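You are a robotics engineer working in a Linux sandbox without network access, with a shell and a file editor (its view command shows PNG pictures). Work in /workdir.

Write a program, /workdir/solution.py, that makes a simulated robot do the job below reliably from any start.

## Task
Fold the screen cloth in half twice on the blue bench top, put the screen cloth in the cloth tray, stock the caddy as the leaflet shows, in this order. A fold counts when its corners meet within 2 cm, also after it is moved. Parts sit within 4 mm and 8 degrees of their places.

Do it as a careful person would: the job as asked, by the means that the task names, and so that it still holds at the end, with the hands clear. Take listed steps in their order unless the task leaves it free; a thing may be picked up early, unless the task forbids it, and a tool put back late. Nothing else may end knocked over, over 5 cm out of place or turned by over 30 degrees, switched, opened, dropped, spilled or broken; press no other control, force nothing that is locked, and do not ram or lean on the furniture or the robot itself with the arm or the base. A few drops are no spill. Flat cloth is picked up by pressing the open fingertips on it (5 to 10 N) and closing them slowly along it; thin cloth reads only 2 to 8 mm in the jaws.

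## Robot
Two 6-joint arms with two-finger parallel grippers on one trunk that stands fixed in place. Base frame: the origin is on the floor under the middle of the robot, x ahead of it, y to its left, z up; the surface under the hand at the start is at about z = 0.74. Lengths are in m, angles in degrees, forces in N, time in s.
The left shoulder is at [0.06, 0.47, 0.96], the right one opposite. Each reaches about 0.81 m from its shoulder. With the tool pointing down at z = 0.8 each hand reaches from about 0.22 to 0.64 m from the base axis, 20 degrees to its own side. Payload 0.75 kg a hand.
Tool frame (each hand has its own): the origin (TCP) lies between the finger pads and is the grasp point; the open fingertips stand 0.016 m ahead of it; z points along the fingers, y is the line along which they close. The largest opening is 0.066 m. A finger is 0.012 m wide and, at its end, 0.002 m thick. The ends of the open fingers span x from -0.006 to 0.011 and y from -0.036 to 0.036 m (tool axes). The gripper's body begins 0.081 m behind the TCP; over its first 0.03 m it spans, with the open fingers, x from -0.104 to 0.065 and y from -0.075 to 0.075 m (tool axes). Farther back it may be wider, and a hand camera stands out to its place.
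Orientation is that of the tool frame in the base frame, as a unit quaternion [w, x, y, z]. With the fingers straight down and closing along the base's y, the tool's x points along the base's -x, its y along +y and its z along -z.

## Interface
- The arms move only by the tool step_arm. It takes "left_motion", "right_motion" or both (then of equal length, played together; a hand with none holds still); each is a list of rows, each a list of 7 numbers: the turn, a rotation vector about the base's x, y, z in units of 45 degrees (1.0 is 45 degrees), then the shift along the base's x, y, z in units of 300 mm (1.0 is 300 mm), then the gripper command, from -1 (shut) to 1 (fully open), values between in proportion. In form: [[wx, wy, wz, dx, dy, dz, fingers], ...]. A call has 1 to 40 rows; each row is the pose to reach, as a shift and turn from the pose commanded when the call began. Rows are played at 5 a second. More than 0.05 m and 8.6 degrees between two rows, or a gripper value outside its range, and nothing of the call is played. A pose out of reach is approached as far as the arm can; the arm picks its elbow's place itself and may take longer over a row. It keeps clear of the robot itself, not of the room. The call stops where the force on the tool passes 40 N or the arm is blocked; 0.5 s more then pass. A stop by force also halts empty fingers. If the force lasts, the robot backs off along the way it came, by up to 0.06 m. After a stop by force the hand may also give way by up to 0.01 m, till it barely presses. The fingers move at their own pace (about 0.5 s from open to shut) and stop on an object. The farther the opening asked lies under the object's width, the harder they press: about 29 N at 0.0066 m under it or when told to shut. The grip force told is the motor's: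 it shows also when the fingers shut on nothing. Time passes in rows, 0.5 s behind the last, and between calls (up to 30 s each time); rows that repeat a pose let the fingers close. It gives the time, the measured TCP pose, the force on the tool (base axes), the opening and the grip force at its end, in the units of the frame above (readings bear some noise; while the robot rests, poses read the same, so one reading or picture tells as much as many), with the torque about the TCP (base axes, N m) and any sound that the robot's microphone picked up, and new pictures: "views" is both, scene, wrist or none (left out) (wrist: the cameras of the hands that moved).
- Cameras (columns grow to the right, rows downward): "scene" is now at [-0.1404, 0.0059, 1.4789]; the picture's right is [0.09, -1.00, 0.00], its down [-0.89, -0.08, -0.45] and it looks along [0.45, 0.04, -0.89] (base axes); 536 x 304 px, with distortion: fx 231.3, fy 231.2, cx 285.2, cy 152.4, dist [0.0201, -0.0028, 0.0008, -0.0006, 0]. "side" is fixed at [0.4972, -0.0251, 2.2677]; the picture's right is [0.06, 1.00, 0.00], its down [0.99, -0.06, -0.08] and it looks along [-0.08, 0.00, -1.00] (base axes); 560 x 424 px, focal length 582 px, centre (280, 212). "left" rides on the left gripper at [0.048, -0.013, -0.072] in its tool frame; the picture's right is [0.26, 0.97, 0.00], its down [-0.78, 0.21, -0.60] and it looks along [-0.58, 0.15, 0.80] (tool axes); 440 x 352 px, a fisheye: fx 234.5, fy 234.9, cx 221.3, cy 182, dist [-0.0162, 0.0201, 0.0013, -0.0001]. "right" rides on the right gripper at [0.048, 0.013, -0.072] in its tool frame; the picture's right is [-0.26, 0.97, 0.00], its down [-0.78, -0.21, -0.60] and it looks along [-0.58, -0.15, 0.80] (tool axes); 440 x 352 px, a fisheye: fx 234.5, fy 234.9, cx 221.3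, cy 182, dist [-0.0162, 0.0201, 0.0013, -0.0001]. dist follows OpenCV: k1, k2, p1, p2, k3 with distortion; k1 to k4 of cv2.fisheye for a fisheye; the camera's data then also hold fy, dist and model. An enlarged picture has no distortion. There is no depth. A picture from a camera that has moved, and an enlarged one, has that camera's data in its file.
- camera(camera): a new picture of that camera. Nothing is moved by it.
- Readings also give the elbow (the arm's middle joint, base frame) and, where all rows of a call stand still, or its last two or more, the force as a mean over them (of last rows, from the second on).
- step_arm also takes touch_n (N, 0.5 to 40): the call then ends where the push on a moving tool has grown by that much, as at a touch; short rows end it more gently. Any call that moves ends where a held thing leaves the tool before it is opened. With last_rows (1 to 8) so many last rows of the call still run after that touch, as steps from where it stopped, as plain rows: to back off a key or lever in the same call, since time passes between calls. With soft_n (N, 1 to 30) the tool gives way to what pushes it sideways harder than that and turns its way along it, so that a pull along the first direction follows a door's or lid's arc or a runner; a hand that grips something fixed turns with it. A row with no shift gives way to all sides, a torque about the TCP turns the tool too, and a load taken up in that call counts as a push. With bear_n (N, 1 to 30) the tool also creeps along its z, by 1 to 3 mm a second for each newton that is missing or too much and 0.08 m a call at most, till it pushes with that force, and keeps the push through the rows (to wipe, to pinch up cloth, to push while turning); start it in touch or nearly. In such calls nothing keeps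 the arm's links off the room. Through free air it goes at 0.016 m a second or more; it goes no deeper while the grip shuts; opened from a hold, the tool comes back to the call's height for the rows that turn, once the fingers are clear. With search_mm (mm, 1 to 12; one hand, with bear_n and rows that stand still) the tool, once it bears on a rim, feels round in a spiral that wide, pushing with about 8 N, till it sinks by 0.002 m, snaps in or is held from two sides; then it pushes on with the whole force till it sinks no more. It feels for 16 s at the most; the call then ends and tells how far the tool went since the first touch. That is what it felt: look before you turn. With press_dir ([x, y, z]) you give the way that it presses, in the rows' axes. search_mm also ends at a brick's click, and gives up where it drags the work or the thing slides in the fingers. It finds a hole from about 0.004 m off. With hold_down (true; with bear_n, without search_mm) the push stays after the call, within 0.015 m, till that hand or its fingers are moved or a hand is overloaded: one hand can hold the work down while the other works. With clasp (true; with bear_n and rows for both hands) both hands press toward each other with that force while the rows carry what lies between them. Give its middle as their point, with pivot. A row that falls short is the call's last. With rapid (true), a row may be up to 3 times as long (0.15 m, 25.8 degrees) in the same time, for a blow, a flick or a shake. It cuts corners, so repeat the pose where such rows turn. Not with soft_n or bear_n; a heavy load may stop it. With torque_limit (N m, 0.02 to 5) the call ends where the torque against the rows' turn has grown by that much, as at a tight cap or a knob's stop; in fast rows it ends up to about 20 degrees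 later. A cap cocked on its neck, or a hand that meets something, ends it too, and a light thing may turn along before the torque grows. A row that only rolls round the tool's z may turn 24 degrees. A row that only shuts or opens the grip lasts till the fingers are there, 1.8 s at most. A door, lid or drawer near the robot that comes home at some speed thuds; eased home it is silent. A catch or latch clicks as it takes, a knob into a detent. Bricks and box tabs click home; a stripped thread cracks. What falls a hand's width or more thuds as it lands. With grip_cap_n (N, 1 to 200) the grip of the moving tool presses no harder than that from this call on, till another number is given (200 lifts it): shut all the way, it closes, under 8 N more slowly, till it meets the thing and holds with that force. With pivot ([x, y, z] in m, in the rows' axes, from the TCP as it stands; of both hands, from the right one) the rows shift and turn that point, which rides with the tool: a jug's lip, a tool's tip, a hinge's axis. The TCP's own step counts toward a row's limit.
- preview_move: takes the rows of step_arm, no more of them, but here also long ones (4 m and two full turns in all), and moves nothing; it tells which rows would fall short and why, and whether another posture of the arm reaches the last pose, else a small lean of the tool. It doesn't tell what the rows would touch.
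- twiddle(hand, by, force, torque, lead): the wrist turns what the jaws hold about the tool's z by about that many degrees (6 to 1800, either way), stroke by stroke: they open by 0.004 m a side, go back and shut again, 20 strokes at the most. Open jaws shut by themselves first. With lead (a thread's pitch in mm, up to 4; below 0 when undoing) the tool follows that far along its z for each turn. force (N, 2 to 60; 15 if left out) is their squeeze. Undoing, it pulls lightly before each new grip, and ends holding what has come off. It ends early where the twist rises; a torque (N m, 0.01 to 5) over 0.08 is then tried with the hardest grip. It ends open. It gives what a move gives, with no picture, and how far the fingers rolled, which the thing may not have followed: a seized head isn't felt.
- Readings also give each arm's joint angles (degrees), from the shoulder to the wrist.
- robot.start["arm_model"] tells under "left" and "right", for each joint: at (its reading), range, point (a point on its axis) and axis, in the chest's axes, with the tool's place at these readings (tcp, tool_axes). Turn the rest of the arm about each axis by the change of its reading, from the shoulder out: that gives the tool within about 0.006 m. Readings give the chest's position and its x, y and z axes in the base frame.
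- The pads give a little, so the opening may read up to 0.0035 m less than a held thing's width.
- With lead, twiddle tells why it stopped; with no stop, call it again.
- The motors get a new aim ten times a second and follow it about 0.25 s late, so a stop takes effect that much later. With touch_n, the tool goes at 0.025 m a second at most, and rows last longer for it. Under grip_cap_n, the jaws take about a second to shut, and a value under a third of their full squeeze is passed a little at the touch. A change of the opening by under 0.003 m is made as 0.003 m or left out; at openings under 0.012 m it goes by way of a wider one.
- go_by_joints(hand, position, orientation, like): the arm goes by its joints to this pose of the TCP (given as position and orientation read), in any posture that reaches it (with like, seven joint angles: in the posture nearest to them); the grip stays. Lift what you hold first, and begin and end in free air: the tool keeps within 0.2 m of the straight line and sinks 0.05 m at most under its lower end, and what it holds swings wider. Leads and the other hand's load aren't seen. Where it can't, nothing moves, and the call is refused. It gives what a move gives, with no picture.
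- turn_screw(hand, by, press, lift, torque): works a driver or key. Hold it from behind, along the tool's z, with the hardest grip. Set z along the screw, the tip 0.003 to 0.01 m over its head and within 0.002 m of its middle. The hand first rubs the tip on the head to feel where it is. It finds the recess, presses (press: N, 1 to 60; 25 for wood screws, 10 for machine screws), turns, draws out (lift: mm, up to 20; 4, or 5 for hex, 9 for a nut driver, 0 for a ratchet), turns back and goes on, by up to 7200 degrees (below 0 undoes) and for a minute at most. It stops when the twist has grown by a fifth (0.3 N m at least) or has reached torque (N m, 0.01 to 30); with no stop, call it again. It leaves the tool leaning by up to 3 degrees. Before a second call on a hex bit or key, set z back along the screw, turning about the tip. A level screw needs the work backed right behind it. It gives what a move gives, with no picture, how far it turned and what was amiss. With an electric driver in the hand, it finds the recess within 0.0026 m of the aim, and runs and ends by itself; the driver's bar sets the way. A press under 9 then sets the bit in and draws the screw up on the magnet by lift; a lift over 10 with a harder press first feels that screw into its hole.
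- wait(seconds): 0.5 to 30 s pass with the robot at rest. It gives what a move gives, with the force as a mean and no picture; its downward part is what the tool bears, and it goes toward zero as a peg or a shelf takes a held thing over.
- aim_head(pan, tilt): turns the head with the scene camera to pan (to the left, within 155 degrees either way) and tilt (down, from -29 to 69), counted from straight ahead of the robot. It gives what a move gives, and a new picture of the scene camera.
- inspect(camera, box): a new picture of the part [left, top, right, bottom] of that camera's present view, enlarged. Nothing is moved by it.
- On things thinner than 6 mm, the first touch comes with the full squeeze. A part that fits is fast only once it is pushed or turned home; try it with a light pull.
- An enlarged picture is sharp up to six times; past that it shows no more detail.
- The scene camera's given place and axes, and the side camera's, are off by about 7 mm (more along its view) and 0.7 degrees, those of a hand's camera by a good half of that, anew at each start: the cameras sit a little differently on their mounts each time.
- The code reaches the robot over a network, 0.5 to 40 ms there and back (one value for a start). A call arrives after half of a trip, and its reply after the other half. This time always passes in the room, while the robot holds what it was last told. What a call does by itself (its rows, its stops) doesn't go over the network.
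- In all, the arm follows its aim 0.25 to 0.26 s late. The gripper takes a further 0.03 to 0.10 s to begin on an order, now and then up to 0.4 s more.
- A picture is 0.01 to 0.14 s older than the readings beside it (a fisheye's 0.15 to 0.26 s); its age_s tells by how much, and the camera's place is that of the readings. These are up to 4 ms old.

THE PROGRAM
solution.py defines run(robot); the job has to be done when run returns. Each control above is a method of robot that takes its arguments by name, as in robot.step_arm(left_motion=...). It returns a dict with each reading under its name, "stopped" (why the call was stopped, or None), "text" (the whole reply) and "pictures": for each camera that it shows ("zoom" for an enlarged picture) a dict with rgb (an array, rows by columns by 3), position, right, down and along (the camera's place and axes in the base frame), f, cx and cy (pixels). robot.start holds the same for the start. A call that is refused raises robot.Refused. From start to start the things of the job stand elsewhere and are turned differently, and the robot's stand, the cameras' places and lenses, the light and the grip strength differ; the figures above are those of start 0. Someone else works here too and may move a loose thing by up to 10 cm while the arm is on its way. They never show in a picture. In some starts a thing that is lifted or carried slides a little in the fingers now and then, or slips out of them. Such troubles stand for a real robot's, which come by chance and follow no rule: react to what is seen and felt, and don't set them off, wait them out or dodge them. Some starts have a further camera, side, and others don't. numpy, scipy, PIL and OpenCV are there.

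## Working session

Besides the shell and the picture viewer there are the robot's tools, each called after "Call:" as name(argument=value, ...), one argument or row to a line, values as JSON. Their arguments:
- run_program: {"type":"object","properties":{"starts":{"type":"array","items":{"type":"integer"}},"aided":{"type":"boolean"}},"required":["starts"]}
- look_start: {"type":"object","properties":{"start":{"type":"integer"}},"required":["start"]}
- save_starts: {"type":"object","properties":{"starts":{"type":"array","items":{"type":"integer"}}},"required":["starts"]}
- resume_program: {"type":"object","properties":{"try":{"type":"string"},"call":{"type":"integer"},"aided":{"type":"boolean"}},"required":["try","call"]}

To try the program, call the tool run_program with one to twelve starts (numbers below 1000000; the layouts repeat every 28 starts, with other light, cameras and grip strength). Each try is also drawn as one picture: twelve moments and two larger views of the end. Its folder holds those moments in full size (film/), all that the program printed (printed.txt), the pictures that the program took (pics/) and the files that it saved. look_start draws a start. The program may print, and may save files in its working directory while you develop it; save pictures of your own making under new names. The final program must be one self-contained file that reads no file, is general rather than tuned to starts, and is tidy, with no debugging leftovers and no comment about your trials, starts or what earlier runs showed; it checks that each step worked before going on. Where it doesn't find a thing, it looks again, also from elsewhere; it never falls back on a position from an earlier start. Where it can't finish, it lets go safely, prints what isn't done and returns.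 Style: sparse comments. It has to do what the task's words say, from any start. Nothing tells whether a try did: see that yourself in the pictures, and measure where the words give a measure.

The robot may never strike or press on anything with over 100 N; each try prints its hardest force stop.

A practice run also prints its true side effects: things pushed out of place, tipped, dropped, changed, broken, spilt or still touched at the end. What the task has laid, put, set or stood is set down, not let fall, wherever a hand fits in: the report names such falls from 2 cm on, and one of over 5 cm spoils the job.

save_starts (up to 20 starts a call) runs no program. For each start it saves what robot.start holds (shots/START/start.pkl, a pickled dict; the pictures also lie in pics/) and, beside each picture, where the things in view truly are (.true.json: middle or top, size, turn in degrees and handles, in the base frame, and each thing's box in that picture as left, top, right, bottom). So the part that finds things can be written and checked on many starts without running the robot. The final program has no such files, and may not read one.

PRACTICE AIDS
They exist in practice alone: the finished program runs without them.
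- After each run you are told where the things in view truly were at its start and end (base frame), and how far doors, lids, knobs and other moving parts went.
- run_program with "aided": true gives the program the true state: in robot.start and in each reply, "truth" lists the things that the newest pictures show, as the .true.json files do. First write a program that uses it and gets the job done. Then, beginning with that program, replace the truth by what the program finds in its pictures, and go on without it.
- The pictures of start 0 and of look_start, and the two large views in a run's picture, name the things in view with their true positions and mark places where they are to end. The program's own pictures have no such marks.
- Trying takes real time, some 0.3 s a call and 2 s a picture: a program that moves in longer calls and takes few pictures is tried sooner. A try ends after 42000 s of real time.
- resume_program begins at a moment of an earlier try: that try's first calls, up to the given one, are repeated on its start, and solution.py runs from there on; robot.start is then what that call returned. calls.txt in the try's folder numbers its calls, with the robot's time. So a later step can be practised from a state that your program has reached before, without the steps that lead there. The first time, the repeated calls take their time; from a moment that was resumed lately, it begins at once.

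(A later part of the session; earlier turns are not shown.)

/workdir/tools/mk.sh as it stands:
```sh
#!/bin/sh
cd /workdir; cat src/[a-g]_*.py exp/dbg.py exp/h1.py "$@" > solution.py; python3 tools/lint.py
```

```bash
cd /workdir && cat src/f_cloth.py && cat src/g_run.py
```

```text
HALF = CLOTH_SIDE / 2
EASY_REACH = 0.582
SPAN = CLOTH_SIDE - 0.036
LAYING = np.array([[0.112, 0.175], [0.106, 0.150], [0.08, 0.125], [-0.005, 0.068], [-0.045, 0.036], [-0.06, 0.03]])
INSET = 0.014
CREEP = 0.00013  # A pressed hand slides outward, by this much for each degree of incline.
TRAY_FLOOR = 0.004
U, V = np.eye(2)


def tip_of(pose):
    return pose[:3] + axes(pose) @ [PAD_X, 0, TIP]


def incline(pose):
    return np.degrees(np.arccos(-axes(pose)[2, 2]))


def fingers_at(arm, xy, z, heading, tilt=0.0, lean=0.0, level=0.0):
    """The pose with the fingertips at a point, z over the bench; lean tips the wrist leftward.

    For more reach it is tilted by up to level degrees more, then inclined toward the shoulder.
    """
    inward = -toward(arm.outward(xy))
    way = -np.sign(inward @ toward(heading))
    for more in np.arange(0, 60, 1.5):
        R = axes([0, 0, 0, heading, tilt + way * min(more, level), 0])
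        R = turn(at(left_of(inward) * np.radians(max(0, more - level)), 0)) @ turn(at(toward(heading) * -np.radians(lean), 0)) @ R
        tcp = at(xy, BENCH + z + 0.005 * abs(R[2, 0])) - R @ [PAD_X, 0, TIP]
        if norm(tcp - R[:, 2] * arm.hand_length - arm.shoulder) < EASY_REACH:
            break
    return pose_of(tcp, R)


def hanging(rig, frame, t, z, span=SPAN):
    """Both hands at the ends of the cloth's middle line, which runs along u."""
    return {hand: fingers_at(rig.arms[hand], frame.xy(side * span / 2, t), z, frame.angle + 90 + 90 * side,
                             level=45 if z < 0.04 and frame.angle > 45 else 18 * (side > 0)) for hand, side in zip(HANDS, (1, -1))}


def closed_corner(rig, frame, s, t, z):
    return fingers_at(rig.arms["right"], frame.xy(s, t), z, frame.angle, lean=-26)


def open_corner(rig, frame, s, t, z, lean=0.0):
    return fingers_at(rig.arms["left"], frame.xy(s, t), z, frame.angle - 90, 22, lean, 18)


def across(rig, frame, s, t, z, lean=0.0):
    return fingers_at(rig.arms["left"], frame.xy(s, t), z, frame.angle + 90, 0, -lean, 35)


def overhead(rig, frame, s, t, z):
    """The left hand over a point, with its camera on one of the packet's open sides."""
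    arm, xy = rig.arms["left"], frame.xy(s, t)
    return fingers_at(arm, xy, z, min(frame.angle - np.array([90, 180]), key=lambda heading: abs(wrap(heading - arm.outward(xy)))))


def together(rig, stations, gaps=None, **options):
    return rig.move({hand: [station[hand] for station in stations] for hand in stations[0]}, gaps, **options)


def drawn_back(frame):
    """How far the strip is drawn toward the robot before it is turned over."""
    return np.clip(frame.xy(-0.132, -0.06)[0] - 0.245, 0, 0.09)


def strip_work(rig, frame):
    """The hands' poses in making a strip and folding it: hand, opening, the incline that does no harm, poses."""
    lays, back = [hanging(rig, frame, t, z) for t, z in LAYING[[1, -1]]], drawn_back(frame)
    return (("left", 0.04, 30, [lay["left"] for lay in lays]), ("right", 0.01, 36, [lay["right"] for lay in lays]),
            ("right", 0.02, 36, [closed_corner(rig, frame, s, -0.06, z) for s, z in ((-0.132, 0.014), (-0.112 - back, 0.06), (0.05 - back, 0.06))]),
            ("right", 0.05, 36, [closed_corner(rig, frame, 0.11 - back, -0.07, 0.028)]),
            ("left", 0.044, 26, [open_corner(rig, frame, s, 0.045, z) for s, z in ((-0.133, 0), (-0.112 - back, 0.06), (0.12 - back, 0))]),
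            ("left", 0.04, 10, [across(rig, frame, s - back, t, 0) for s, t in ((0.15, 0.06), (0.02, 0.01))]))


def strip_points(frame, open_edge=0.075):
    return at(frame.xy(*block([-HALF, -0.08, 0], [HALF, open_edge, 0], 0.02)[:, :2].T), CLOTH_Z)


def strip_merit(rig, frame, solids, edge):
    """The least clearance of cloth and hands, less a toll for long reaches."""
    outline = strip_points(frame)
    room = [clearance(outline, solids) + 0.012, outline[:, 0].min() - edge + 0.015]
    if min(room) < 0.005:
        return min(room) - 1
    toll, work = 0.3 * max(0, -clearance(strip_points(frame, LAYING[0, 0] + 0.02), solids)), strip_work(rig, frame)
    for hand, gap, harmless, poses in work:
        room.append(clearance(swept(hand, poses, gap), solids))
        toll += max(0, max(map(incline, poses)) - harmless) ** 2 * 3e-5 + max(0, max(map(rig.arms[hand].stretch, poses)) - EASY_REACH)
    return min(*room, 0.02) - toll - 4e-5 * work[0][3][-1][5] ** 2


def plan_strip(rig, near, solids, edge):
    def merit(place):
        return strip_merit(rig, Frame(place[:2], place[2]), solids, edge)
    places = block([0.4, near[1] - 0.06, 0], [0.49, near[1] + 0.09, 0], 0.03)
    found = [max((place + [0, 0, angle] for place in places), key=merit) for angle in (0, 15)]
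    for step in (0.015, 0.008, 0.004):
        changes = block([-1] * 3, [1] * 3, 1) * [step, step, 400 * step]
        found = [max(place + changes, key=merit) for place in found]
    best = max(found, key=merit)
    return Frame(best[:2], best[2]), merit(best)


def middle_line(corners):
    """The line to fold along, u pointing to the left, and its length."""
    left, right = corners[:2].mean(0), corners[2:].mean(0)
    return Frame((left + right) / 2 - 0.001 * left_of(unit(left - right)), bearing(left - right)), norm(left - right)


def slide_caddy(rig, bench, needed, pin):
    """Takes the caddy by the web between two holes and draws it off the needed points, while the left hand pins the cloth."""
    def room(shift):
        caddy = caddy_at(bench.caddy + [*shift, 0])
        return min([clearance(needed, [caddy])] + [caddy.distance(foot) - part.radius + 0.01 for part, foot in bench.parts.items()])
    if bench.caddy_drawn:
        raise Failed("the cloth is caught under the caddy")
    arm, shift = rig.arms["right"], max(0.025 * toward(np.arange(0, 360, 15)), key=room)
    web = min(bench.caddy[:2] + spun([[-0.088, -0.002], [0.087, -0.002]], bench.caddy[2]), key=lambda xy: norm(needed[:, :2] - xy).min())
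    heading = min(bench.caddy[2] + np.array([0, 180]), key=lambda heading: abs(wrap(heading - arm.outward(web))))
    start, end = (fingers_at(arm, xy, CADDY_TOP - BENCH - 0.011, heading) for xy in (web, web + shift))
    go(rig, {"left": raised(pin, 0.12)}, {"left": 0.04})
    touch_down(rig, {"left": pin}, 0.04, 14)
    travel(rig, start, TRAVEL, {"right": 0.06})
    if rig.move({"right": [raised(start, 0.025), start]}, pace=0.01):
        rig.grip({"right": 0.0}, rows=3, rest=2, grip_cap_n=GRIP)
        note("web", rig.gap("right") * 1000, shift * 1000)
        rig.move({"right": [raised(start, 0.012), raised(end, 0.012)]}, pace=0.004)
        note("slid", (rig.pose("right") - end)[:3] * 1000, rig.reading["right_force"], rig.reading["left_force"])
        note("look", "right")
        rig.move({"right": raised(end, -0.001)}, pace=0.004)
    bench.caddy_drawn = True
    release(rig, 0.055)
    park(rig, "left")
    bench.survey()


def make_room(rig, bench, corners):
    """Plans where the strip will lie; None if things stood in the way and had to be set aside."""
    line, length = middle_line(corners)
    pinch = swept("right", [hanging(rig, line, 0, z, length - 0.036)["right"] for z in (0, 0.03, 0.06)], 0.04)
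    spread = at(line.xy(*block([-HALF, -HALF, 0], [HALF, HALF, 0], 0.005)[:, :2].T), CLOTH_Z)
    if clearance(np.vstack([pinch, spread]), [caddy_at(bench.caddy)]) < 0.003:
        return slide_caddy(rig, bench, np.vstack([pinch, spread]), hanging(rig, line, 0, 0.001, length - 0.08)["left"])
    blocking = [part for part, foot in bench.parts.items() if clearance(pinch, part.solids(foot)) < 0.009]
    backdrop = [Backdrop(rig.whole)]
    frame, merit = plan_strip(rig, line.origin, bench.solids(blocking) + backdrop, bench.edge)
    if merit < 0.004:
        frame, merit = plan_strip(rig, line.origin, bench.solids(PARTS) + backdrop, bench.edge)
    needed = np.vstack([pinch, strip_points(frame)] + [swept(hand, poses, gap) for hand, gap, _, poses in strip_work(rig, frame)])
    blocking = [part for part, foot in bench.parts.items() if clearance(needed, part.solids(foot)) < 0.004 or part in blocking]
    note("plan", frame.origin * 1000, frame.angle, merit * 1000, [part.name for part in blocking])
    for part in blocking:
        Errand(bench, part).persist(Errand.set_aside, np.vstack([needed, spread]))
    return None if blocking else frame


def rim_in(view, frame, ground=blue, height=0.0):
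    points, normals = rim_on_bench(view, *cloth_rim(view, ground), CLOTH_Z + height)
    return frame.local(points), spun(normals, -frame.angle)


def edge_near(rim, place, out, width=0.025):
    """How far the rim that faces the way out lies beyond a place; None if it is not seen."""
    points, normals = rim
    beyond, aside = (points - place) @ out, cross2(points - place, np.array(out))
    good = (normals @ out > 0.75) & (np.abs(aside) < width) & (np.abs(beyond) < 0.05)
    return np.median(beyond[good]) if good.sum() > 5 else None


def corner_near(rim, place, along):
    """The open corner near a place, at the end of the cloth that faces the way along; None if it is not seen."""
    corner = np.array(place, float)
    for _ in range(2):
        end, side = edge_near(rim, corner - 0.022 * V, along, 0.018), edge_near(rim, corner - 0.025 * along, V, 0.02)
        corner += (end or 0) * along + (side or 0) * V
    return None if end is None or side is None else corner


def touch_down(rig, poses, gap, force):
    go(rig, {hand: [raised(pose, 0.028), raised(pose, 0.008)] for hand, pose in poses.items()}, dict.fromkeys(poses, gap), pace=0.008)
    return rig.press(poses, force)


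def pinch_line(rig, line, length, gap=0.04, force=8, slack=0.01):
    """Pinches the cloth near both ends of a line and lifts it a little; gives the span to carry it by."""
    poses, empty = hanging(rig, line, 0, 0.001, length - 0.036), HANDS
    for hand, pose in poses.items():
        pose[:2] -= CREEP * incline(pose) * toward(rig.arms[hand].outward(pose))
    for _ in range(4):
        touch_down(rig, {hand: poses[hand] for hand in empty}, gap, force)
        note("down", *[line.local(tip_of(rig.pose(hand))) * 1000 - [side * (length - 0.036) * 500, 0] for hand, side in zip(HANDS, (1, -1))])
        for hand in empty:
            for rows in (6, 2, 1):
                if rig.gap(hand) > gap / 2:
                    rig.press({hand: poses[hand]}, force - 1)
                if rig.grip({hand: 0.0}, rows=rows, rest=2, grip_cap_n=20):
                    break
        note("pinch", [rig.gap(hand) for hand in HANDS], *[line.local(tip_of(rig.pose(hand))) * 1000 - [side * (length - 0.036) * 500, 0] for hand, side in zip(HANDS, (1, -1))], poses["right"][4], (tip_of(rig.pose("right"))[2] - BENCH) * 1000)
        if min(map(rig.gap, HANDS)) > 0.001:
            span = norm(tip_of(rig.pose("left")) - tip_of(rig.pose("right"))) - slack
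            together(rig, [hanging(rig, line, 0, z, span + less) for z, less in ((0.005, 0.4 * slack), (0.012, 0), (0.025, 0))], pace=0.008)
            if min(map(rig.gap, HANDS)) > 0.001:
                return span
            together(rig, [hanging(rig, line, 0, 0.005, span + slack)], pace=0.008)
        empty = [hand for hand in HANDS if rig.gap(hand) <= 0.001]
        go(rig, {hand: raised(poses[hand], 0.02) for hand in empty}, dict.fromkeys(empty, gap), pace=0.008, grip_cap_n=200)
    raise Failed("the cloth could not be pinched")


def take_cloth(rig, bench):
    """Gets hold of the spread cloth by its middle line; gives that line, the span and the place for the strip."""
    for _ in range(5):
        scene = see_cloth(rig)
        frame = make_room(rig, bench, corners_in(rig, scene))
        if frame is None:
            park(rig, "right")
            continue
        line, length = middle_line(corners_in(rig, scene))
        together(rig, [hanging(rig, line, 0, 0.16, CLOTH_SIDE)], dict.fromkeys(HANDS, 0.04), rest=2)
        if not has_moved(rig, scene, rig.zoom(around(line.origin, 0.25))):
            for hand in HANDS:
                match_rim(rig, rig.wrist(hand), scene)
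            line, length = middle_line(corners_in(rig, scene))
            together(rig, [hanging(rig, line, 0, z, length - 0.036) for z in (0.12, 0.035)], pace=0.02)
            if not has_moved(rig, scene, rig.zoom(around(line.origin, 0.25))):
                return line, pinch_line(rig, line, length), frame
        park(rig, *HANDS)
        bench.see_tray()
        bench.survey()
        park(rig, "right")
    raise Failed("the cloth does not stay in its place")


def lay_strip(rig, line, span, frame):
    """Lets the cloth hang in half, turns it and lays it down; the right hand keeps its hold."""
    top, over = LAYING[0, 1], Frame(frame.xy(0, LAYING[0, 0]), frame.angle)
    together(rig, [hanging(rig, line, 0, z, span) for z in (0.045, 0.1, top)], pace=0.015)
    together(rig, [hanging(rig, between(line, over, k), 0, top, span) for k in np.linspace(0.125, 1, 8)], pace=0.02, rest=6)
    note("hang", over)
    stations = [hanging(rig, frame, t, z, span) for t, z in LAYING[1:]]
    t, z = LAYING[-1]
    stations[-1]["right"] = closed_corner(rig, frame, -span / 2, t, z)
    together(rig, stations, pace=0.012)
    note("laid", [rig.gap(hand) for hand in HANDS])
    rig.grip({"left": 0.03}, rows=2, rest=1, grip_cap_n=200)
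    rig.move({"left": raised(rig.pose("left"), 0.04), "right": closed_corner(rig, frame, -span / 2, t, 0.013)}, pace=0.008)
    go(rig, {"left": [hanging(rig, frame, 0.12, 0.15, 0.2)["left"], open_corner(rig, frame, -0.07, 0.17, 0.16)]})


def close_by(rig, way, gap, shift, roll=0.0, lead=0.0, force=20, till=0.0):
    """Closes the left hand while it moves along way, so that its rear finger pushes the cloth's edge."""
    steps = []
    for part in np.r_[np.linspace(0.1, 1, 10), 1, 1]:
        tip = at(-left_of(way), 0) * roll * part
        steps.append([*tip, *(at(way * (shift * part + lead * min(1, 3 * part)), 0) + np.cross(np.radians(tip), TIP * UP)), gap + (till - gap) * part])
    if not rig.push({"left": steps}, grip_cap_n=force):
        rig.grip({"left": till}, rest=2)


def straddle(rig, frame, posture, edge, t, out, gap, lean, force, outside=0.005):
    """Sets the left hand down with one finger on the cloth and the other just beyond its end, which faces out along u."""
    s = edge + out * (outside - gap / 2)
    for _ in range(3):
        touch_down(rig, {"left": posture(rig, frame, s, t, 0.002, out * lean)}, gap, force)
        rig.grip({"left": gap}, rest=1)
        pose = rig.pose("left")
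        finger = max((frame.local(pose[:3] + axes(pose) @ [0.008, side * rig.gap("left") / 2, TIP]) for side in (-1, 1)), key=lambda at_: out * at_[0])
        beyond = edge_near(rim_in(rig.wrist("left"), frame), finger, out * U, 0.02)
        note("land", (finger - [edge, t]) * 1000, beyond and beyond * 1000, (tip_of(pose)[2] - BENCH) * 1000, pose[5])
        if beyond is None or abs(beyond + outside) < 0.0055:
            break
        s += out * (beyond + outside)
        rig.move({"left": raised(pose, 0.025)}, pace=0.012)


def take_open_corner(rig, frame, corner, gap=0.04, loose=0.013):
    """Pinches both layers at the strip's near end with the left hand, and lifts them; gives that corner."""
    for _ in range(4):
        go(rig, {"left": open_corner(rig, frame, corner[0] + 0.015, corner[1] - 0.005, 0.05)}, {"left": gap}, rest=2, grip_cap_n=200)
        seen = corner_near(rim_in(rig.wrist("left"), frame), corner, -U)
        corner = corner if seen is None else seen
        note("near", corner * 1000)
        note("save", "strip", None, frame, corner)
        straddle(rig, frame, open_corner, corner[0], corner[1] - INSET, -1, gap, 2.7, 8)
        close_by(rig, frame.u, gap, (gap - loose) / 2, lead=0.004, till=loose)
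        note("cloth", frame, "f1", rig.gap("left") * 1000)
        pose = raised(rig.pose("left"), 0.003)
        rig.move({"left": pose}, pace=0.002)
        rig.move({"left": pose - [*0.003 * frame.u, 0, 0, 0, 0]}, {"left": 0.0}, pace=0.002, rest=3)
        note("closed", rig.gap("left") * 1000)
        if rig.gap("left") > 0.008:
            rig.grip({"left": rig.gap("left") + 0.006}, rest=1)
            rig.grip({"left": 0.0}, rest=2, grip_cap_n=200)
            note("again", rig.gap("left") * 1000)
        s, t = frame.local(tip_of(rig.pose("left")))
        rig.move({"left": open_corner(rig, frame, s + 0.005, t, 0.028)}, pace=0.01, rest=2)
        view, behind = rig.wrist("left"), block([s - 0.018, t - 0.015, 0], [s - 0.012, t - 0.004, 0], 0.002)
        left_lying = sample(yellow(view.rgb).astype(np.float32), view.pixel(at(frame.xy(*behind[:, :2].T), CLOTH_Z))).mean()
        note("lifted", rig.gap("left") * 1000, float(left_lying))
        if left_lying < 0.5 and 0.0015 < rig.gap("left") < 0.009:
            return corner
        rig.move({"left": open_corner(rig, frame, s + 0.003, t, 0.008)}, pace=0.008)
        rig.move({"left": open_corner(rig, frame, s - 0.012, t, 0.008)}, {"left": gap}, pace=0.004, grip_cap_n=200)
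    raise Failed("the strip's end could not be pinched")


def let_flap_go(rig, frame):
    """The right hand draws its outer finger well off the cloth, which may cling to it; then the left unrolls the hem."""
    s, t = frame.local(tip_of(rig.pose("right")))
    rig.move({"right": closed_corner(rig, frame, s, t, 0.028)}, {"right": 0.01}, pace=0.006, grip_cap_n=200)
    go(rig, {"right": closed_corner(rig, frame, s, t - 0.014, 0.029)}, {"right": 0.05}, pace=0.006)
    note("wide", (tip_of(rig.pose("right"))[2] - BENCH) * 1000)
    go(rig, {"right": closed_corner(rig, frame, s + 0.008, t - 0.016, 0.065)}, pace=0.012)
    note("look", "right")
    s, t = frame.local(tip_of(rig.pose("left")))
    for ahead, z, pace in ((0.015, 0.012, 0.004), (0.035, 0.012, 0.006), (0.039, 0.055, 0.015)):
        rig.move({"left": open_corner(rig, frame, s + ahead, t, z)}, {"left": 0.03}, pace=pace, grip_cap_n=200)
    go(rig, {"right": [rig.pose("right") + [*-0.02 * frame.v, 0.07, 0, 0, 0], PARK["right"]]})


def fold_strip(rig, frame):
    """Takes the strip's near end by both corners and lays it on the far end; gives the packet's open corner."""
    rim = rim_in(rig.zoom(around(frame.origin, 0.2)), frame)
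    near, far = (corner_near(rim, [way * HALF, 0.07], way * U) for way in (-1, 1))
    note("cloth", frame, "f1", near, far, [edge_near(rim, [s, -0.075], -V, 0.03) for s in (-0.05, 0.11)])
    if near is None or far is None:
        raise Failed("the folded strip is not to be seen")
    held, back = frame.local(tip_of(rig.pose("right"))), drawn_back(frame)
    near = take_open_corner(rig, frame, near)
    t, ahead = near[1] - INSET, frame.local(tip_of(rig.pose("left")))[0] - 0.005 - held[0]

    def both(s, z, ahead, aside=0.0):
        return {"left": open_corner(rig, frame, s + ahead, t + aside, z), "right": closed_corner(rig, frame, s, held[1] + 0.004 + aside, z)}
    together(rig, [both(held[0] + 0.005, 0.03, ahead), both(held[0] - back + 0.02, 0.06, ahead + 0.004)], pace=0.01, rest=2)
    note("look", "left")
    note("cloth", frame, "take", rig.gap("left") * 1000, back * 1000)
    far[0] -= max(0, back - 0.012)
    aside = far[1] - near[1]
    together(rig, [both(far[0] - s, z, ahead, aside * share) for s, z, share in ((0.22, 0.08, 0.3), (0.16, 0.088, 0.6), (0.115, 0.072, 0.9))],
             pace=0.012, rest=2)
    seen = corner_near(rim_in(rig.wrist("left"), frame), far, U)
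    note("cloth", frame, "far", far, seen)
    far = far if seen is None else seen
    aside = far[1] - near[1] - 0.002
    together(rig, [both(far[0] - s, z, 0.012, aside) for s, z in ((0.093, 0.062), (0.063, 0.034), (0.048, 0.015))], pace=0.012)
    rig.move({"left": open_corner(rig, frame, far[0] - 0.033, t + aside, 0.012)}, pace=0.004)
    note("cloth", frame, "held", frame.local(tip_of(rig.pose("left"))) - far)
    let_flap_go(rig, frame)
    return far


def flatten(rig, frame, floor, corner, sweep=0.0):
    """Presses down a corner that curls up, after a low sweep toward it."""
    def finger(back, height):
        return overhead(rig, frame, *(corner - 0.004 - back * np.array([1, 0.4])), floor + height)
    go(rig, {"left": finger(sweep, 0.05)}, {"left": 0.0})
    go(rig, {"left": [finger(sweep, 0.028), finger(0.9 * sweep, 0.014), finger(0, 0.011)]}, pace=0.006)
    rig.press({"left": finger(0, 0.005)}, 4)
    go(rig, {"left": raised(rig.pose("left"), 0.04)}, pace=0.012)
    note("cloth", frame, "tap")


def trailing(packet, goal, share):
    """The packet's frame on its way to the goal, drawn crease first, so that its open end follows without skidding."""
    ahead, aside = goal.local(packet.xy(0.074)) - [0.074, 0]
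    points = np.array([packet.xy(0.074), packet.xy(0.074 - max(0.06, 0.85 * aside)), goal.xy(0.074 + min(ahead, 0.18)), goal.xy(0.074)])
    while len(points) > 2:
        points = points[:-1] + share * np.diff(points, axis=0)
    way = points[0] - points[1]
    return Frame(points[0] - share * way - 0.074 * unit(way), bearing(way))


def take_packet(rig, packet, gap=0.04, t=0.009):
    """Grips the packet by its last crease; False if it is not there."""
    go(rig, {"left": across(rig, packet, -0.064, t, 0.06)}, {"left": gap}, rest=2)
    rim = rim_in(rig.wrist("left"), packet)
    beyond = edge_near(rim, [-0.072, t], -U, 0.02)
    note("crease", beyond and beyond * 1000)
    if beyond is None or abs(beyond) > 0.025:
        return False
    straddle(rig, packet, across, -0.072 - beyond, t, -1, gap, 5, 5, 0.009)
    note("cloth", packet, "land")
    close_by(rig, packet.u, gap, 0.02, 1, 0.006, 10)
    return rig.gap("left") > 0.002


def draw_packet(rig, packet, goal):
    """Draws the held packet to the goal and lets it go; gives its frame as far as it got."""
    hold = packet.local(tip_of(rig.pose("left")))
    note("cloth", packet, "hold", hold, rig.gap("left") * 1000)
    frames = [trailing(packet, goal, share) for share in np.linspace(0, 1, 21)]
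    gone = np.cumsum(norm(np.diff([f.xy(*hold) for f in frames], axis=0)))
    heights = np.minimum(np.interp(gone, [0, 0.015, 0.04, 0.1, 0.2], [0.008, 0.025, 0.037, 0.046, 0.052]),
                         np.interp(gone[-1] - gone, [0, 0.04, 0.08], [0.021, 0.043, 0.052]))
    poses = [across(rig, f, hold[0] + 0.4 * max(0, z - 0.02), hold[1], z, min(38, 12 + 1200 * way)) for f, way, z in zip(frames[1:], gone, heights)]
    for stretch in (poses[:9], poses[9:]):
        rig.move({"left": stretch}, pace=0.012)
        if rig.gap("left") < 0.001:
            return min(frames, key=lambda frame: norm(frame.xy(*hold) - tip_of(rig.pose("left"))[:2]))
    note("cloth", goal, "down", rig.gap("left") * 1000)
    rig.grip({"left": 0.02}, rows=2, rest=1, grip_cap_n=200)
    go(rig, {"left": [across(rig, goal, hold[0] - s, hold[1], z, 38) for s, z in ((0.022, 0.028), (0.035, 0.07))]}, {"left": 0.036}, pace=0.008)
    return goal


def put_in_tray(rig, bench, packet):
    """Gives the packet's frame once it is seen to lie in the tray."""
    for _ in range(5):
        park(rig, "left")
        bench.see_tray()
        packet = see_packet(rig, packet)
        if np.abs(bench.tray.local(packet.origin)).max() < 0.04:
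            return packet
        go(rig, {"left": across(rig, packet, -0.064, 0.02, 0.15)}, {"left": 0.04}, grip_cap_n=200)
        if take_packet(rig, packet):
            packet = draw_packet(rig, packet, Frame(bench.tray.xy(0, 0.022), bench.tray.angle - 90))
        else:
            rig.grip({"left": 0.04}, rest=1, grip_cap_n=200)
    raise Failed("the folded cloth could not be brought into the tray")


def layer_corners(view, frame, z, corner, step=0.00025):
    """How far the whole cloth reaches near a corner, and its top layer, which ends at the first sharp line."""
    places = corner + np.stack(np.meshgrid(*[np.arange(-0.05, 0.03, step)] * 2), -1)
    rgb = sample(view.rgb, view.pixel(at(frame.xy(places[..., 0], places[..., 1]), BENCH + z)))
    light, cloth, sharp = np.log(rgb[..., :2].sum(-1) + 20), grown(grown(yellow(blur(rgb, 2)), -2), 2), 0
    for angle in range(0, 180, 12):
        a, b = np.moveaxis(spun(np.stack(np.meshgrid(*[np.arange(-14, 15)] * 2), -1), angle), -1, 0)
        kernel = a * np.exp(-a * a / 3.5 - b * b / 72)
        sharp = np.maximum(sharp, np.abs(cv2.filter2D(light - blur(light, 5), -1, 2 * kernel / np.abs(kernel).sum())))
    if cloth.mean() < 0.03:
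        return None
    top = places[grown(largest(grown(cloth & (sharp < max(0.025, 3 * np.median(sharp[cloth]))), -5)), 5)]
    cloth = places[cloth]
    return cloth[cloth.sum(1) > cloth.sum(1).max() - 0.014].max(0) - 0.001, top[top.sum(1).argmax()] + 0.0025


def see_corners(rig, frame, floor, corner):
    """The packet's open corner and that of its top layer, seen from outside."""
    for _ in range(3):
        s, t = frame.local(frame.xy(*corner + 0.028) + 0.048 * toward(overhead(rig, frame, *corner, 0)[3]))
        go(rig, {"left": overhead(rig, frame, s, t, floor + 0.062)}, {"left": FULL_GAP}, rest=2)
        view = rig.wrist("left")
        pixels = view.pixel(at(frame.xy(*around(corner - 0.01, 0.04)[:, :2].T), BENCH + floor + 0.014)).clip(0, view.size - 1)
        found = layer_corners(rig.wrist("left", np.r_[pixels.min(0), pixels.max(0)]), frame, floor + 0.014, corner)
        if found is not None and np.abs(found[0] - corner).max() < 0.022:
            return found
        corner = corner - 0.03 if found is None else found[0]
    raise Failed("the folded cloth's corner is not to be seen")


def draw_top(rig, frame, floor, corner, top):
    """Pinches the top layer alone at its corner and lays that on the others, following them as they slide."""
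    def fingers(s, t, z):
        return {"left": across(rig, frame, s, t - 0.022, floor + z, 2)}

    def lower_end():
        return edge_near(rim_in(rig.wrist("left"), frame, pale if floor else blue, floor + 0.004), corner - 0.036 * V, U, 0.014)
    gap = 0.038
    s, t = top[0] + 0.004 - gap / 2, top[1]
    go(rig, fingers(s, t, 0.05), {"left": gap})
    touch_down(rig, fingers(s, t, 0.004), gap, 3)
    before = lower_end()
    close_by(rig, -frame.u, gap, 0.018)
    rig.move(fingers(frame.local(tip_of(rig.pose("left")))[0], t, 0.022), pace=0.005)
    note("cloth", frame, "pinched", rig.gap("left") * 1000)
    for z in (0.02, 0.018, 0.011):
        now = lower_end()
        s, t = corner[0] - 0.034 + (0 if None in (before, now) else now - before), corner[1] + 0.001
        note("cloth", frame, "slid", [before, now])
        rig.move(fingers(s, t, z), pace=0.005)
    rig.move(fingers(s + 0.012, t, 0.012), {"left": 0.024}, pace=0.003, grip_cap_n=200)
    together(rig, [fingers(s + 0.022, t, 0.013), fingers(s + 0.022, t, 0.05)], pace=0.006)


def even_up(rig, frame, floor, corner, overhang=None):
    """Lays the top layer's corner flat on the others; gives the open corner and its overhang.

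    The third layer may overhang the lower two and hide them; where that is not given, corner tells where they end.
    """
    rim, top = see_corners(rig, frame, floor, corner)
    note("cloth", frame, "first", rim, top - rim)
    for last in (False, False, True):
        flatten(rig, frame, floor, top)
        rim, top = see_corners(rig, frame, floor, rim)
        if overhang is None:
            overhang = np.clip(rim[0] - corner[0], 0, 0.014)
        goal = rim - [0.7 * overhang, 0.003]
        note("cloth", frame, "seen", rim, top - rim, overhang * 1000, norm(top - goal) * 1000)
        if norm(top - goal) < (0.024 if last else 0.014):
            return rim, overhang
        if last:
            raise Failed("the folded cloth's corners do not meet")
        draw_top(rig, frame, floor, goal, top)
        rim, top = see_corners(rig, frame, floor, rim)
        note("cloth", frame, "drawn", rim, top - rim)


def let_go(rig):
    """Lowers what the hands still hold till it rests, opens them and takes them away."""
    for hand in HANDS:
        if rig.arms[hand].order < 0.005 < 5 * rig.gap(hand):
            pose = rig.pose(hand)
            rig.move({hand: raised(pose, min(0, BENCH + 0.03 - pose[2]))}, pace=0.005, touch_n=8)
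    rig.grip({hand: max(0.03, min(FULL_GAP, rig.gap(hand) + 0.01)) for hand in HANDS}, rows=3, rest=1, grip_cap_n=200)
    for hand in HANDS:
        pose = rig.pose(hand)
        rig.move({hand: [raised(pose, max(0, BENCH + 0.21 - pose[2])), PARK[hand]]})


def do_cloth(rig, bench, undone):
    line, span, frame = take_cloth(rig, bench)
    lay_strip(rig, line, span, frame)
    corner = fold_strip(rig, frame)
    note("cloth", frame, "f2")
    flatten(rig, frame, 0.0, corner - [0.007, 0.004], 0.018)
    corner, overhang = even_up(rig, frame, 0.0, corner)
    note("save", "packet", bench, frame, corner, overhang)
    undone.pop(0)
    frame = put_in_tray(rig, bench, Frame(frame.xy(*corner - 0.074), frame.angle))
    note("save", "tray", bench, frame)
    even_up(rig, frame, TRAY_FLOOR, np.array([0.074, 0.068]), 0.6 * overhang)
    park(rig, "left")
    undone.pop(0)


def run(robot):
    rig = Rig(robot)
    bench = Bench(rig)
    undone = ["folding the cloth", "putting it in the tray"] + ["stocking the " + part.name for part in PARTS]
    try:
        park(rig, *HANDS)
        for hand, side in (("right", -1), ("left", 1)):
            calibrate(rig, hand, side)
        bench.see_tray()
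        bench.survey()
        park(rig, "right")
        do_cloth(rig, bench, undone)
        bench.survey()
        for part in PARTS:
            Errand(bench, part).persist(Errand.insert)
            undone.pop(0)
        park(rig, "right")
    except (Failed, robot.Refused) as trouble:
        note("FAILED", trouble)
        print(f"Stopped: {trouble}. Not done: {', '.join(undone)}.")
        let_go(rig)
```

```bash
cd /workdir && tools/mk.sh && ls -la solution.py
```

```text
-rw-r--r-- 1 agent agent 99597 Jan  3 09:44 solution.py
```

Call:
run_program(
  starts=[438,439,440,441,442,443,444,446],
  aided=true,
)

```text
start 438: the program ran to its end; ended at 507 s after 343 calls; force stops 0; side effects: none; picture: runs/208_start438/film.png
truly, at the start (base frame, m): screen cloth middle [0.49, 0.107, 0.741], its own corners [[0.336, 0.251, 0.741], [0.345, -0.047, 0.741], [0.644, -0.032, 0.742], [0.632, 0.256, 0.741]], 100% lying open; blue bench top top [0.585, 0.075, 0.74], turned -90.0 degrees; cloth tray inside top [0.435, 0.41, 0.744], turned -90.0 degrees; cleaning caddy middle [0.569, -0.259, 0.754], turned -99.0 degrees; solvent bottle middle [0.334, -0.463, 0.793], turned -127.0 degrees; screen spray middle [0.4, -0.434, 0.794], turned -120.0 degrees; finger cot tube middle [0.354, -0.286, 0.775], turned -148.0 degrees; air blower middle [0.296, -0.357, 0.794], turned 49.0 degrees; swab tube middle [0.342, -0.114, 0.783], turned -29.0 degrees; lens brush middle [0.455, -0.205, 0.78], turned 36.0 degrees; inspection torch middle [0.454, -0.121, 0.782], turned -91.0 degrees; sticker tub middle [0.39, -0.174, 0.769], turned -39.0 degrees; leaflet middle [0.784, -0.171, 0.873], turned -87.0 degrees; cloth tray middle [0.435, 0.41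, 0.752], turned -90.0 degrees
truly, at the end (base frame, m): screen cloth middle [0.433, 0.422, 0.748], its own corners [[0.502, 0.35, 0.746], [0.501, 0.35, 0.756], [0.505, 0.362, 0.76], [0.497, 0.353, 0.745]], 26% lying open; blue bench top top [0.585, 0.075, 0.74], turned -90.0 degrees; cloth tray inside top [0.435, 0.41, 0.744], turned -90.0 degrees; cleaning caddy middle [0.569, -0.259, 0.754], turned -99.0 degrees; solvent bottle middle [0.613, -0.177, 0.798], turned -21.0 degrees; screen spray middle [0.604, -0.236, 0.799], turned -103.0 degrees; finger cot tube middle [0.596, -0.289, 0.78], turned -131.0 degrees; air blower middle [0.587, -0.348, 0.799], turned 37.0 degrees; swab tube middle [0.551, -0.168, 0.788], turned -49.0 degrees; lens brush middle [0.541, -0.224, 0.785], turned 69.0 degrees; inspection torch middle [0.531, -0.279, 0.787], turned -110.0 degrees; sticker tub middle [0.522, -0.337, 0.774], turned -59.0 degrees; cloth tray middle [0.435, 0.41, 0.752], turned -90.0 degrees; red lead middle [0.392, -0.865, 0.742]; red power plug middle [0.54, -0.83, 0.745], turned -90.0 degrees

start 439: the program ran to its end; ended at 438 s after 294 calls; force stops 0; side effects: none; picture: runs/208_start439/film.png
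truly, at the start (base frame, m): screen cloth middle [0.407, 0.12, 0.741], its own corners [[0.243, 0.253, 0.741], [0.273, -0.043, 0.741], [0.57, -0.008, 0.742], [0.538, 0.279, 0.741]], 100% lying open; blue bench top top [0.585, 0.075, 0.74], turned -90.0 degrees; cloth tray inside top [0.435, 0.41, 0.744], turned -90.0 degrees; cleaning caddy middle [0.554, -0.308, 0.754], turned -65.0 degrees; solvent bottle middle [0.398, -0.307, 0.793], turned 50.0 degrees; screen spray middle [0.264, -0.337, 0.794], turned -171.0 degrees; finger cot tube middle [0.329, -0.387, 0.775], turned 166.0 degrees; air blower middle [0.294, -0.264, 0.794], turned 148.0 degrees; swab tube middle [0.291, -0.1, 0.783], turned -156.0 degrees; lens brush middle [0.447, -0.135, 0.78], turned -152.0 degrees; inspection torch middle [0.369, -0.442, 0.782], turned 43.0 degrees; sticker tub middle [0.385, -0.114, 0.769], turned -142.0 degrees; leaflet middle [0.774, -0.225, 0.873], turned -90.0 degrees; cloth tray middle [0.435, 0.41, 0.752], turned -90.0 degrees
truly, at the end (base frame, m): screen cloth middle [0.43, 0.422, 0.748], its own corners [[0.504, 0.353, 0.747], [0.505, 0.353, 0.756], [0.502, 0.364, 0.76], [0.499, 0.356, 0.745]], 26% lying open; blue bench top top [0.585, 0.075, 0.74], turned -90.0 degrees; cloth tray inside top [0.435, 0.41, 0.744], turned -90.0 degrees; cleaning caddy middle [0.554, -0.308, 0.754], turned -65.0 degrees; solvent bottle middle [0.545, -0.214, 0.798], turned 108.0 degrees; screen spray middle [0.568, -0.269, 0.799], turned 177.0 degrees; finger cot tube middle [0.592, -0.317, 0.78], turned 106.0 degrees; air blower middle [0.619, -0.372, 0.799], turned 117.0 degrees; swab tube middle [0.486, -0.243, 0.788], turned 174.0 degrees; lens brush middle [0.51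, -0.297, 0.785], turned 119.0 degrees; inspection torch middle [0.534, -0.345, 0.787], turned 55.0 degrees; sticker tub middle [0.56, -0.401, 0.774], turned -161.0 degrees; cloth tray middle [0.435, 0.41, 0.752], turned -90.0 degrees; red lead middle [0.392, -0.865, 0.742]; red power plug middle [0.54, -0.83, 0.745], turned -90.0 degrees

start 440: the program ran to its end; ended at 444 s after 302 calls; force stops 0; side effects: none; picture: runs/208_start440/film.png
truly, at the start (base frame, m): screen cloth middle [0.37, 0.07, 0.741], its own corners [[0.224, 0.223, 0.741], [0.217, -0.075, 0.741], [0.515, -0.077, 0.742], [0.52, 0.211, 0.741]], 100% lying open; blue bench top top [0.535, 0.025, 0.74], turned -90.0 degrees; cloth tray inside top [0.385, 0.36, 0.744], turned -90.0 degrees; cleaning caddy middle [0.467, -0.262, 0.754], turned 93.0 degrees; solvent bottle middle [0.257, -0.424, 0.793], turned 174.0 degrees; screen spray middle [0.313, -0.15, 0.794], turned 85.0 degrees; finger cot tube middle [0.232, -0.357, 0.775], turned 167.0 degrees; air blower middle [0.338, -0.209, 0.794], turned -83.0 degrees; swab tube middle [0.231, -0.295, 0.783], turned 140.0 degrees; lens brush middle [0.286, -0.298, 0.78], turned 160.0 degrees; inspection torch middle [0.346, -0.378, 0.782], turned -127.0 degrees; sticker tub middle [0.342, -0.321, 0.769], turned -13.0 degrees; cloth tray middle [0.385, 0.36, 0.752], turned -90.0 degrees; leaflet middle [0.695, -0.257, 0.873], turned -85.0 degrees
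truly, at the end (base frame, m): screen cloth middle [0.384, 0.375, 0.748], its own corners [[0.456, 0.309, 0.747], [0.455, 0.303, 0.754], [0.453, 0.307, 0.76], [0.453, 0.312, 0.745]], 27% lying open; blue bench top top [0.535, 0.025, 0.74], turned -90.0 degrees; cloth tray inside top [0.385, 0.36, 0.744], turned -90.0 degrees; cleaning caddy middle [0.467, -0.262, 0.754], turned 93.0 degrees; solvent bottle middle [0.441, -0.353, 0.798], turned -141.0 degrees; screen spray middle [0.439, -0.293, 0.799], turned 49.0 degrees; finger cot tube middle [0.434, -0.238, 0.78], turned -85.0 degrees; air blower middle [0.433, -0.178, 0.799], turned -88.0 degrees; swab tube middle [0.507, -0.349, 0.788], turned 139.0 degrees; lens brush middle [0.502, -0.29, 0.785], turned -145.0 degrees; inspection torch middle [0.5, -0.236, 0.787], turned -117.0 degrees; sticker tub middle [0.496, -0.174, 0.774], turned 83.0 degrees; cloth tray middle [0.385, 0.36, 0.752], turned -90.0 degrees; red lead middle [0.342, -0.915, 0.742]; red power plug middle [0.49, -0.88, 0.745], turned -90.0 degrees

start 441: the program ran to its end; ended at 505 s after 340 calls; force stops 0; side effects: none; picture: runs/208_start441/film.png
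truly, at the start (base frame, m): screen cloth middle [0.412, 0.213, 0.741], its own corners [[0.248, 0.346, 0.741], [0.278, 0.05, 0.741], [0.575, 0.085, 0.742], [0.544, 0.372, 0.741]], 100% lying open; blue bench top top [0.535, 0.175, 0.74], turned -90.0 degrees; cloth tray inside top [0.385, 0.51, 0.744], turned -90.0 degrees; cleaning caddy middle [0.525, -0.125, 0.754], turned -81.0 degrees; solvent bottle middle [0.397, -0.008, 0.793], turned 28.0 degrees; screen spray middle [0.332, -0.146, 0.794], turned 57.0 degrees; finger cot tube middle [0.352, -0.213, 0.775], turned 65.0 degrees; air blower middle [0.218, -0.168, 0.794], turned -100.0 degrees; swab tube middle [0.283, -0.286, 0.783], turned 72.0 degrees; lens brush middle [0.307, -0.069, 0.78], turned -36.0 degrees; inspection torch middle [0.294, -0.206, 0.782], turned -155.0 degrees; sticker tub middle [0.247, -0.035, 0.769], turned 18.0 degrees; leaflet middle [0.728, -0.11, 0.873], turned -92.0 degrees
truly, at the end (base frame, m): screen cloth middle [0.378, 0.52, 0.748], its own corners [[0.453, 0.451, 0.747], [0.449, 0.451, 0.759], [0.452, 0.46, 0.76], [0.447, 0.454, 0.745]], 27% lying open; blue bench top top [0.535, 0.175, 0.74], turned -90.0 degrees; cloth tray inside top [0.385, 0.51, 0.744], turned -90.0 degrees; cleaning caddy middle [0.525, -0.125, 0.754], turned -81.0 degrees; solvent bottle middle [0.542, -0.033, 0.798], turned -84.0 degrees; screen spray middle [0.551, -0.093, 0.799], turned 35.0 degrees; finger cot tube middle [0.559, -0.144, 0.78], turned 117.0 degrees; air blower middle [0.57, -0.206, 0.799], turned 104.0 degrees; swab tube middle [0.48, -0.044, 0.788], turned 79.0 degrees; lens brush middle [0.487, -0.102, 0.785], turned -15.0 degrees; inspection torch middle [0.496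, -0.155, 0.787], turned -168.0 degrees; sticker tub middle [0.506, -0.216, 0.774], turned 31.0 degrees; cloth tray middle [0.385, 0.51, 0.752], turned -90.0 degrees; red lead middle [0.342, -0.765, 0.742]; red power plug middle [0.49, -0.73, 0.745], turned -90.0 degrees; red usb plug middle [0.488, -0.8, 0.744], turned -90.0 degrees

start 442: the program ran to its end; ended at 520 s after 356 calls; force stops 0; side effects: none; picture: runs/208_start442/film.png
truly, at the start (base frame, m): screen cloth middle [0.412, 0.011, 0.741], its own corners [[0.261, 0.159, 0.741], [0.263, -0.139, 0.741], [0.562, -0.132, 0.742], [0.558, 0.157, 0.741]], 99% lying open; blue bench top top [0.585, -0.025, 0.74], turned -90.0 degrees; cloth tray inside top [0.435, 0.31, 0.744], turned -90.0 degrees; cleaning caddy middle [0.577, -0.285, 0.754], turned -97.0 degrees; solvent bottle middle [0.511, -0.472, 0.793], turned 170.0 degrees; screen spray middle [0.366, -0.189, 0.794], turned -3.0 degrees; finger cot tube middle [0.316, -0.332, 0.775], turned 171.0 degrees; air blower middle [0.382, -0.336, 0.794], turned 148.0 degrees; swab tube middle [0.463, -0.348, 0.783], turned 85.0 degrees; lens brush middle [0.313, -0.475, 0.78], turned 7.0 degrees; inspection torch middle [0.297, -0.263, 0.782], turned -175.0 degrees; sticker tub middle [0.367, -0.267, 0.769], turned 161.0 degrees; leaflet middle [0.811, -0.232, 0.873], turned -87.0 degrees; cloth tray middle [0.435, 0.31, 0.752], turned -90.0 degrees
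truly, at the end (base frame, m): screen cloth middle [0.425, 0.332, 0.748], its own corners [[0.505, 0.276, 0.746], [0.506, 0.271, 0.748], [0.507, 0.277, 0.751], [0.5, 0.278, 0.745]], 26% lying open; blue bench top top [0.585, -0.025, 0.74], turned -90.0 degrees; cloth tray inside top [0.435, 0.31, 0.744], turned -90.0 degrees; cleaning caddy middle [0.577, -0.285, 0.754], turned -97.0 degrees; solvent bottle middle [0.617, -0.2, 0.798], turned 166.0 degrees; screen spray middle [0.61, -0.26, 0.799], turned -25.0 degrees; finger cot tube middle [0.605, -0.314, 0.78], turned -162.0 degrees; air blower middle [0.597, -0.373, 0.799], turned -174.0 degrees; swab tube middle [0.555, -0.194, 0.788], turned 98.0 degrees; lens brush middle [0.546, -0.253, 0.785], turned 72.0 degrees; inspection torch middle [0.541, -0.305, 0.787], turned 163.0 degrees; sticker tub middle [0.534, -0.366, 0.774], turned 139.0 degrees; cloth tray middle [0.435, 0.31, 0.752], turned -90.0 degrees

start 443: the program ran to its end; ended at 520 s after 343 calls; force stops 0; side effects: none; picture: runs/208_start443/film.png
truly, at the start (base frame, m): screen cloth middle [0.463, 0.1, 0.741], its own corners [[0.305, 0.24, 0.741], [0.322, -0.057, 0.741], [0.62, -0.035, 0.742], [0.601, 0.253, 0.741]], 100% lying open; blue bench top top [0.585, 0.075, 0.74], turned -90.0 degrees; cloth tray inside top [0.435, 0.41, 0.744], turned -90.0 degrees; cleaning caddy middle [0.56, -0.219, 0.754], turned 105.0 degrees; solvent bottle middle [0.43, -0.216, 0.793], turned 84.0 degrees; screen spray middle [0.321, -0.357, 0.794], turned -140.0 degrees; finger cot tube middle [0.31, -0.087, 0.775], turned 83.0 degrees; air blower middle [0.494, -0.399, 0.794], turned 152.0 degrees; swab tube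 middle [0.383, -0.084, 0.783], turned 72.0 degrees; lens brush middle [0.408, -0.307, 0.78], turned 135.0 degrees; inspection torch middle [0.321, -0.161, 0.782], turned -132.0 degrees; sticker tub middle [0.354, -0.228, 0.769], turned 41.0 degrees
truly, at the end (base frame, m): screen cloth middle [0.429, 0.419, 0.748], its own corners [[0.506, 0.354, 0.747], [0.505, 0.353, 0.757], [0.504, 0.366, 0.76], [0.5, 0.357, 0.745]], 27% lying open; blue bench top top [0.585, 0.075, 0.74], turned -90.0 degrees; cloth tray inside top [0.435, 0.41, 0.744], turned -90.0 degrees; cleaning caddy middle [0.56, -0.219, 0.754], turned 105.0 degrees; solvent bottle middle [0.552, -0.311, 0.798], turned 117.0 degrees; screen spray middle [0.537, -0.255, 0.799], turned -139.0 degrees; finger cot tube middle [0.523, -0.203, 0.78], turned 96.0 degrees; air blower middle [0.508, -0.144, 0.799], turned 180.0 degrees; swab tube middle [0.615, -0.296, 0.788], turned 40.0 degrees; lens brush middle [0.601, -0.238, 0.785], turned -127.0 degrees; inspection torch middle [0.586, -0.185, 0.787], turned -143.0 degrees; sticker tub middle [0.57, -0.127, 0.774], turned 16.0 degrees; cloth tray middle [0.435, 0.41, 0.752], turned -90.0 degrees; red lead middle [0.392, -0.865, 0.742]; red power plug middle [0.54, -0.83, 0.745], turned -90.0 degrees

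start 444: the program ran to its end; ended at 438 s after 289 calls; force stops 0; side effects: none; picture: runs/208_start444/film.png
truly, at the start (base frame, m): screen cloth middle [0.418, 0.116, 0.741], its own corners [[0.252, 0.247, 0.741], [0.287, -0.049, 0.741], [0.583, -0.009, 0.742], [0.547, 0.277, 0.741]], 100% lying open; blue bench top top [0.585, 0.075, 0.74], turned -90.0 degrees; cloth tray inside top [0.435, 0.41, 0.744], turned -90.0 degrees; cleaning caddy middle [0.517, -0.223, 0.754], turned -94.0 degrees; solvent bottle middle [0.41, -0.301, 0.793], turned -176.0 degrees; screen spray middle [0.412, -0.143, 0.794], turned -85.0 degrees; finger cot tube middle [0.569, -0.433, 0.775], turned 115.0 degrees; air blower middle [0.313, -0.419, 0.794], turned 12.0 degrees; swab tube middle [0.369, -0.078, 0.783], turned -89.0 degrees; lens brush middle [0.303, -0.341, 0.78], turned 135.0 degrees; inspection torch middle [0.428, -0.394, 0.782], turned -139.0 degrees; sticker tub middle [0.309, -0.232, 0.769], turned 37.0 degrees; leaflet middle [0.778, -0.218, 0.873], turned -95.0 degrees; cloth tray middle [0.435, 0.41, 0.752], turned -90.0 degrees
truly, at the end (base frame, m): screen cloth middle [0.429, 0.424, 0.748], its own corners [[0.504, 0.358, 0.747], [0.499, 0.355, 0.756], [0.501, 0.367, 0.761], [0.5, 0.359, 0.745]], 27% lying open; blue bench top top [0.585, 0.075, 0.74], turned -90.0 degrees; cloth tray inside top [0.435, 0.41, 0.744], turned -90.0 degrees; cleaning caddy middle [0.517, -0.223, 0.754], turned -94.0 degrees; solvent bottle middle [0.554, -0.138, 0.798], turned -128.0 degrees; screen spray middle [0.55, -0.197, 0.799], turned -99.0 degrees; finger cot tube middle [0.546, -0.249, 0.78], turned 175.0 degrees; air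 blower middle [0.542, -0.311, 0.799], turned 19.0 degrees; swab tube middle [0.49, -0.132, 0.788], turned -102.0 degrees; lens brush middle [0.486, -0.192, 0.785], turned 170.0 degrees; inspection torch middle [0.482, -0.246, 0.787], turned -122.0 degrees; sticker tub middle [0.478, -0.306, 0.774], turned 14.0 degrees; cloth tray middle [0.435, 0.41, 0.752], turned -90.0 degrees; red lead middle [0.392, -0.865, 0.742]; red power plug middle [0.54, -0.83, 0.745], turned -90.0 degrees

start 446: the program ran to its end; ended at 448 s after 308 calls; force stops 0; side effects: none; picture: runs/208_start446/film.png
truly, at the start (base frame, m): screen cloth middle [0.482, 0.06, 0.741], its own corners [[0.323, 0.198, 0.741], [0.343, -0.098, 0.741], [0.64, -0.073, 0.742], [0.619, 0.214, 0.741]], 100% lying open; blue bench top top [0.635, 0.025, 0.74], turned -90.0 degrees; cloth tray inside top [0.485, 0.36, 0.744], turned -90.0 degrees; cleaning caddy middle [0.604, -0.38, 0.754], turned 75.0 degrees; solvent bottle middle [0.412, -0.305, 0.793], turned 83.0 degrees; screen spray middle [0.472, -0.381, 0.794], turned 127.0 degrees; finger cot tube middle [0.458, -0.194, 0.775], turned 31.0 degrees; air blower middle [0.422, -0.475, 0.794], turned -167.0 degrees; swab tube middle [0.301, -0.421, 0.783], turned -62.0 degrees; lens brush middle [0.645, -0.109, 0.78], turned 153.0 degrees; inspection torch middle [0.476, -0.254, 0.782], turned -149.0 degrees; sticker tub middle [0.372, -0.154, 0.769], turned 71.0 degrees; cloth tray middle [0.485, 0.36, 0.752], turned -90.0 degrees
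truly, at the end (base frame, m): screen cloth middle [0.482, 0.374, 0.747], its own corners [[0.556, 0.305, 0.747], [0.553, 0.304, 0.754], [0.554, 0.315, 0.76], [0.552, 0.308, 0.745]], 26% lying open; blue bench top top [0.635, 0.025, 0.74], turned -90.0 degrees; cloth tray inside top [0.485, 0.36, 0.744], turned -90.0 degrees; cleaning caddy middle [0.604, -0.38, 0.754], turned 75.0 degrees; solvent bottle middle [0.552, -0.457, 0.798], turned 99.0 degrees; screen spray middle [0.568, -0.399, 0.799], turned 123.0 degrees; finger cot tube middle [0.581, -0.348, 0.78], turned 20.0 degrees; air blower middle [0.598, -0.291, 0.799], turned 153.0 degrees; swab tube middle [0.614, -0.476, 0.788], turned -74.0 degrees; lens brush middle [0.629, -0.417, 0.785], turned -172.0 degrees; inspection torch middle [0.644, -0.364, 0.787], turned -165.0 degrees; sticker tub middle [0.66, -0.308, 0.774], turned 25.0 degrees; cloth tray middle [0.485, 0.36, 0.752], turned -90.0 degrees
```

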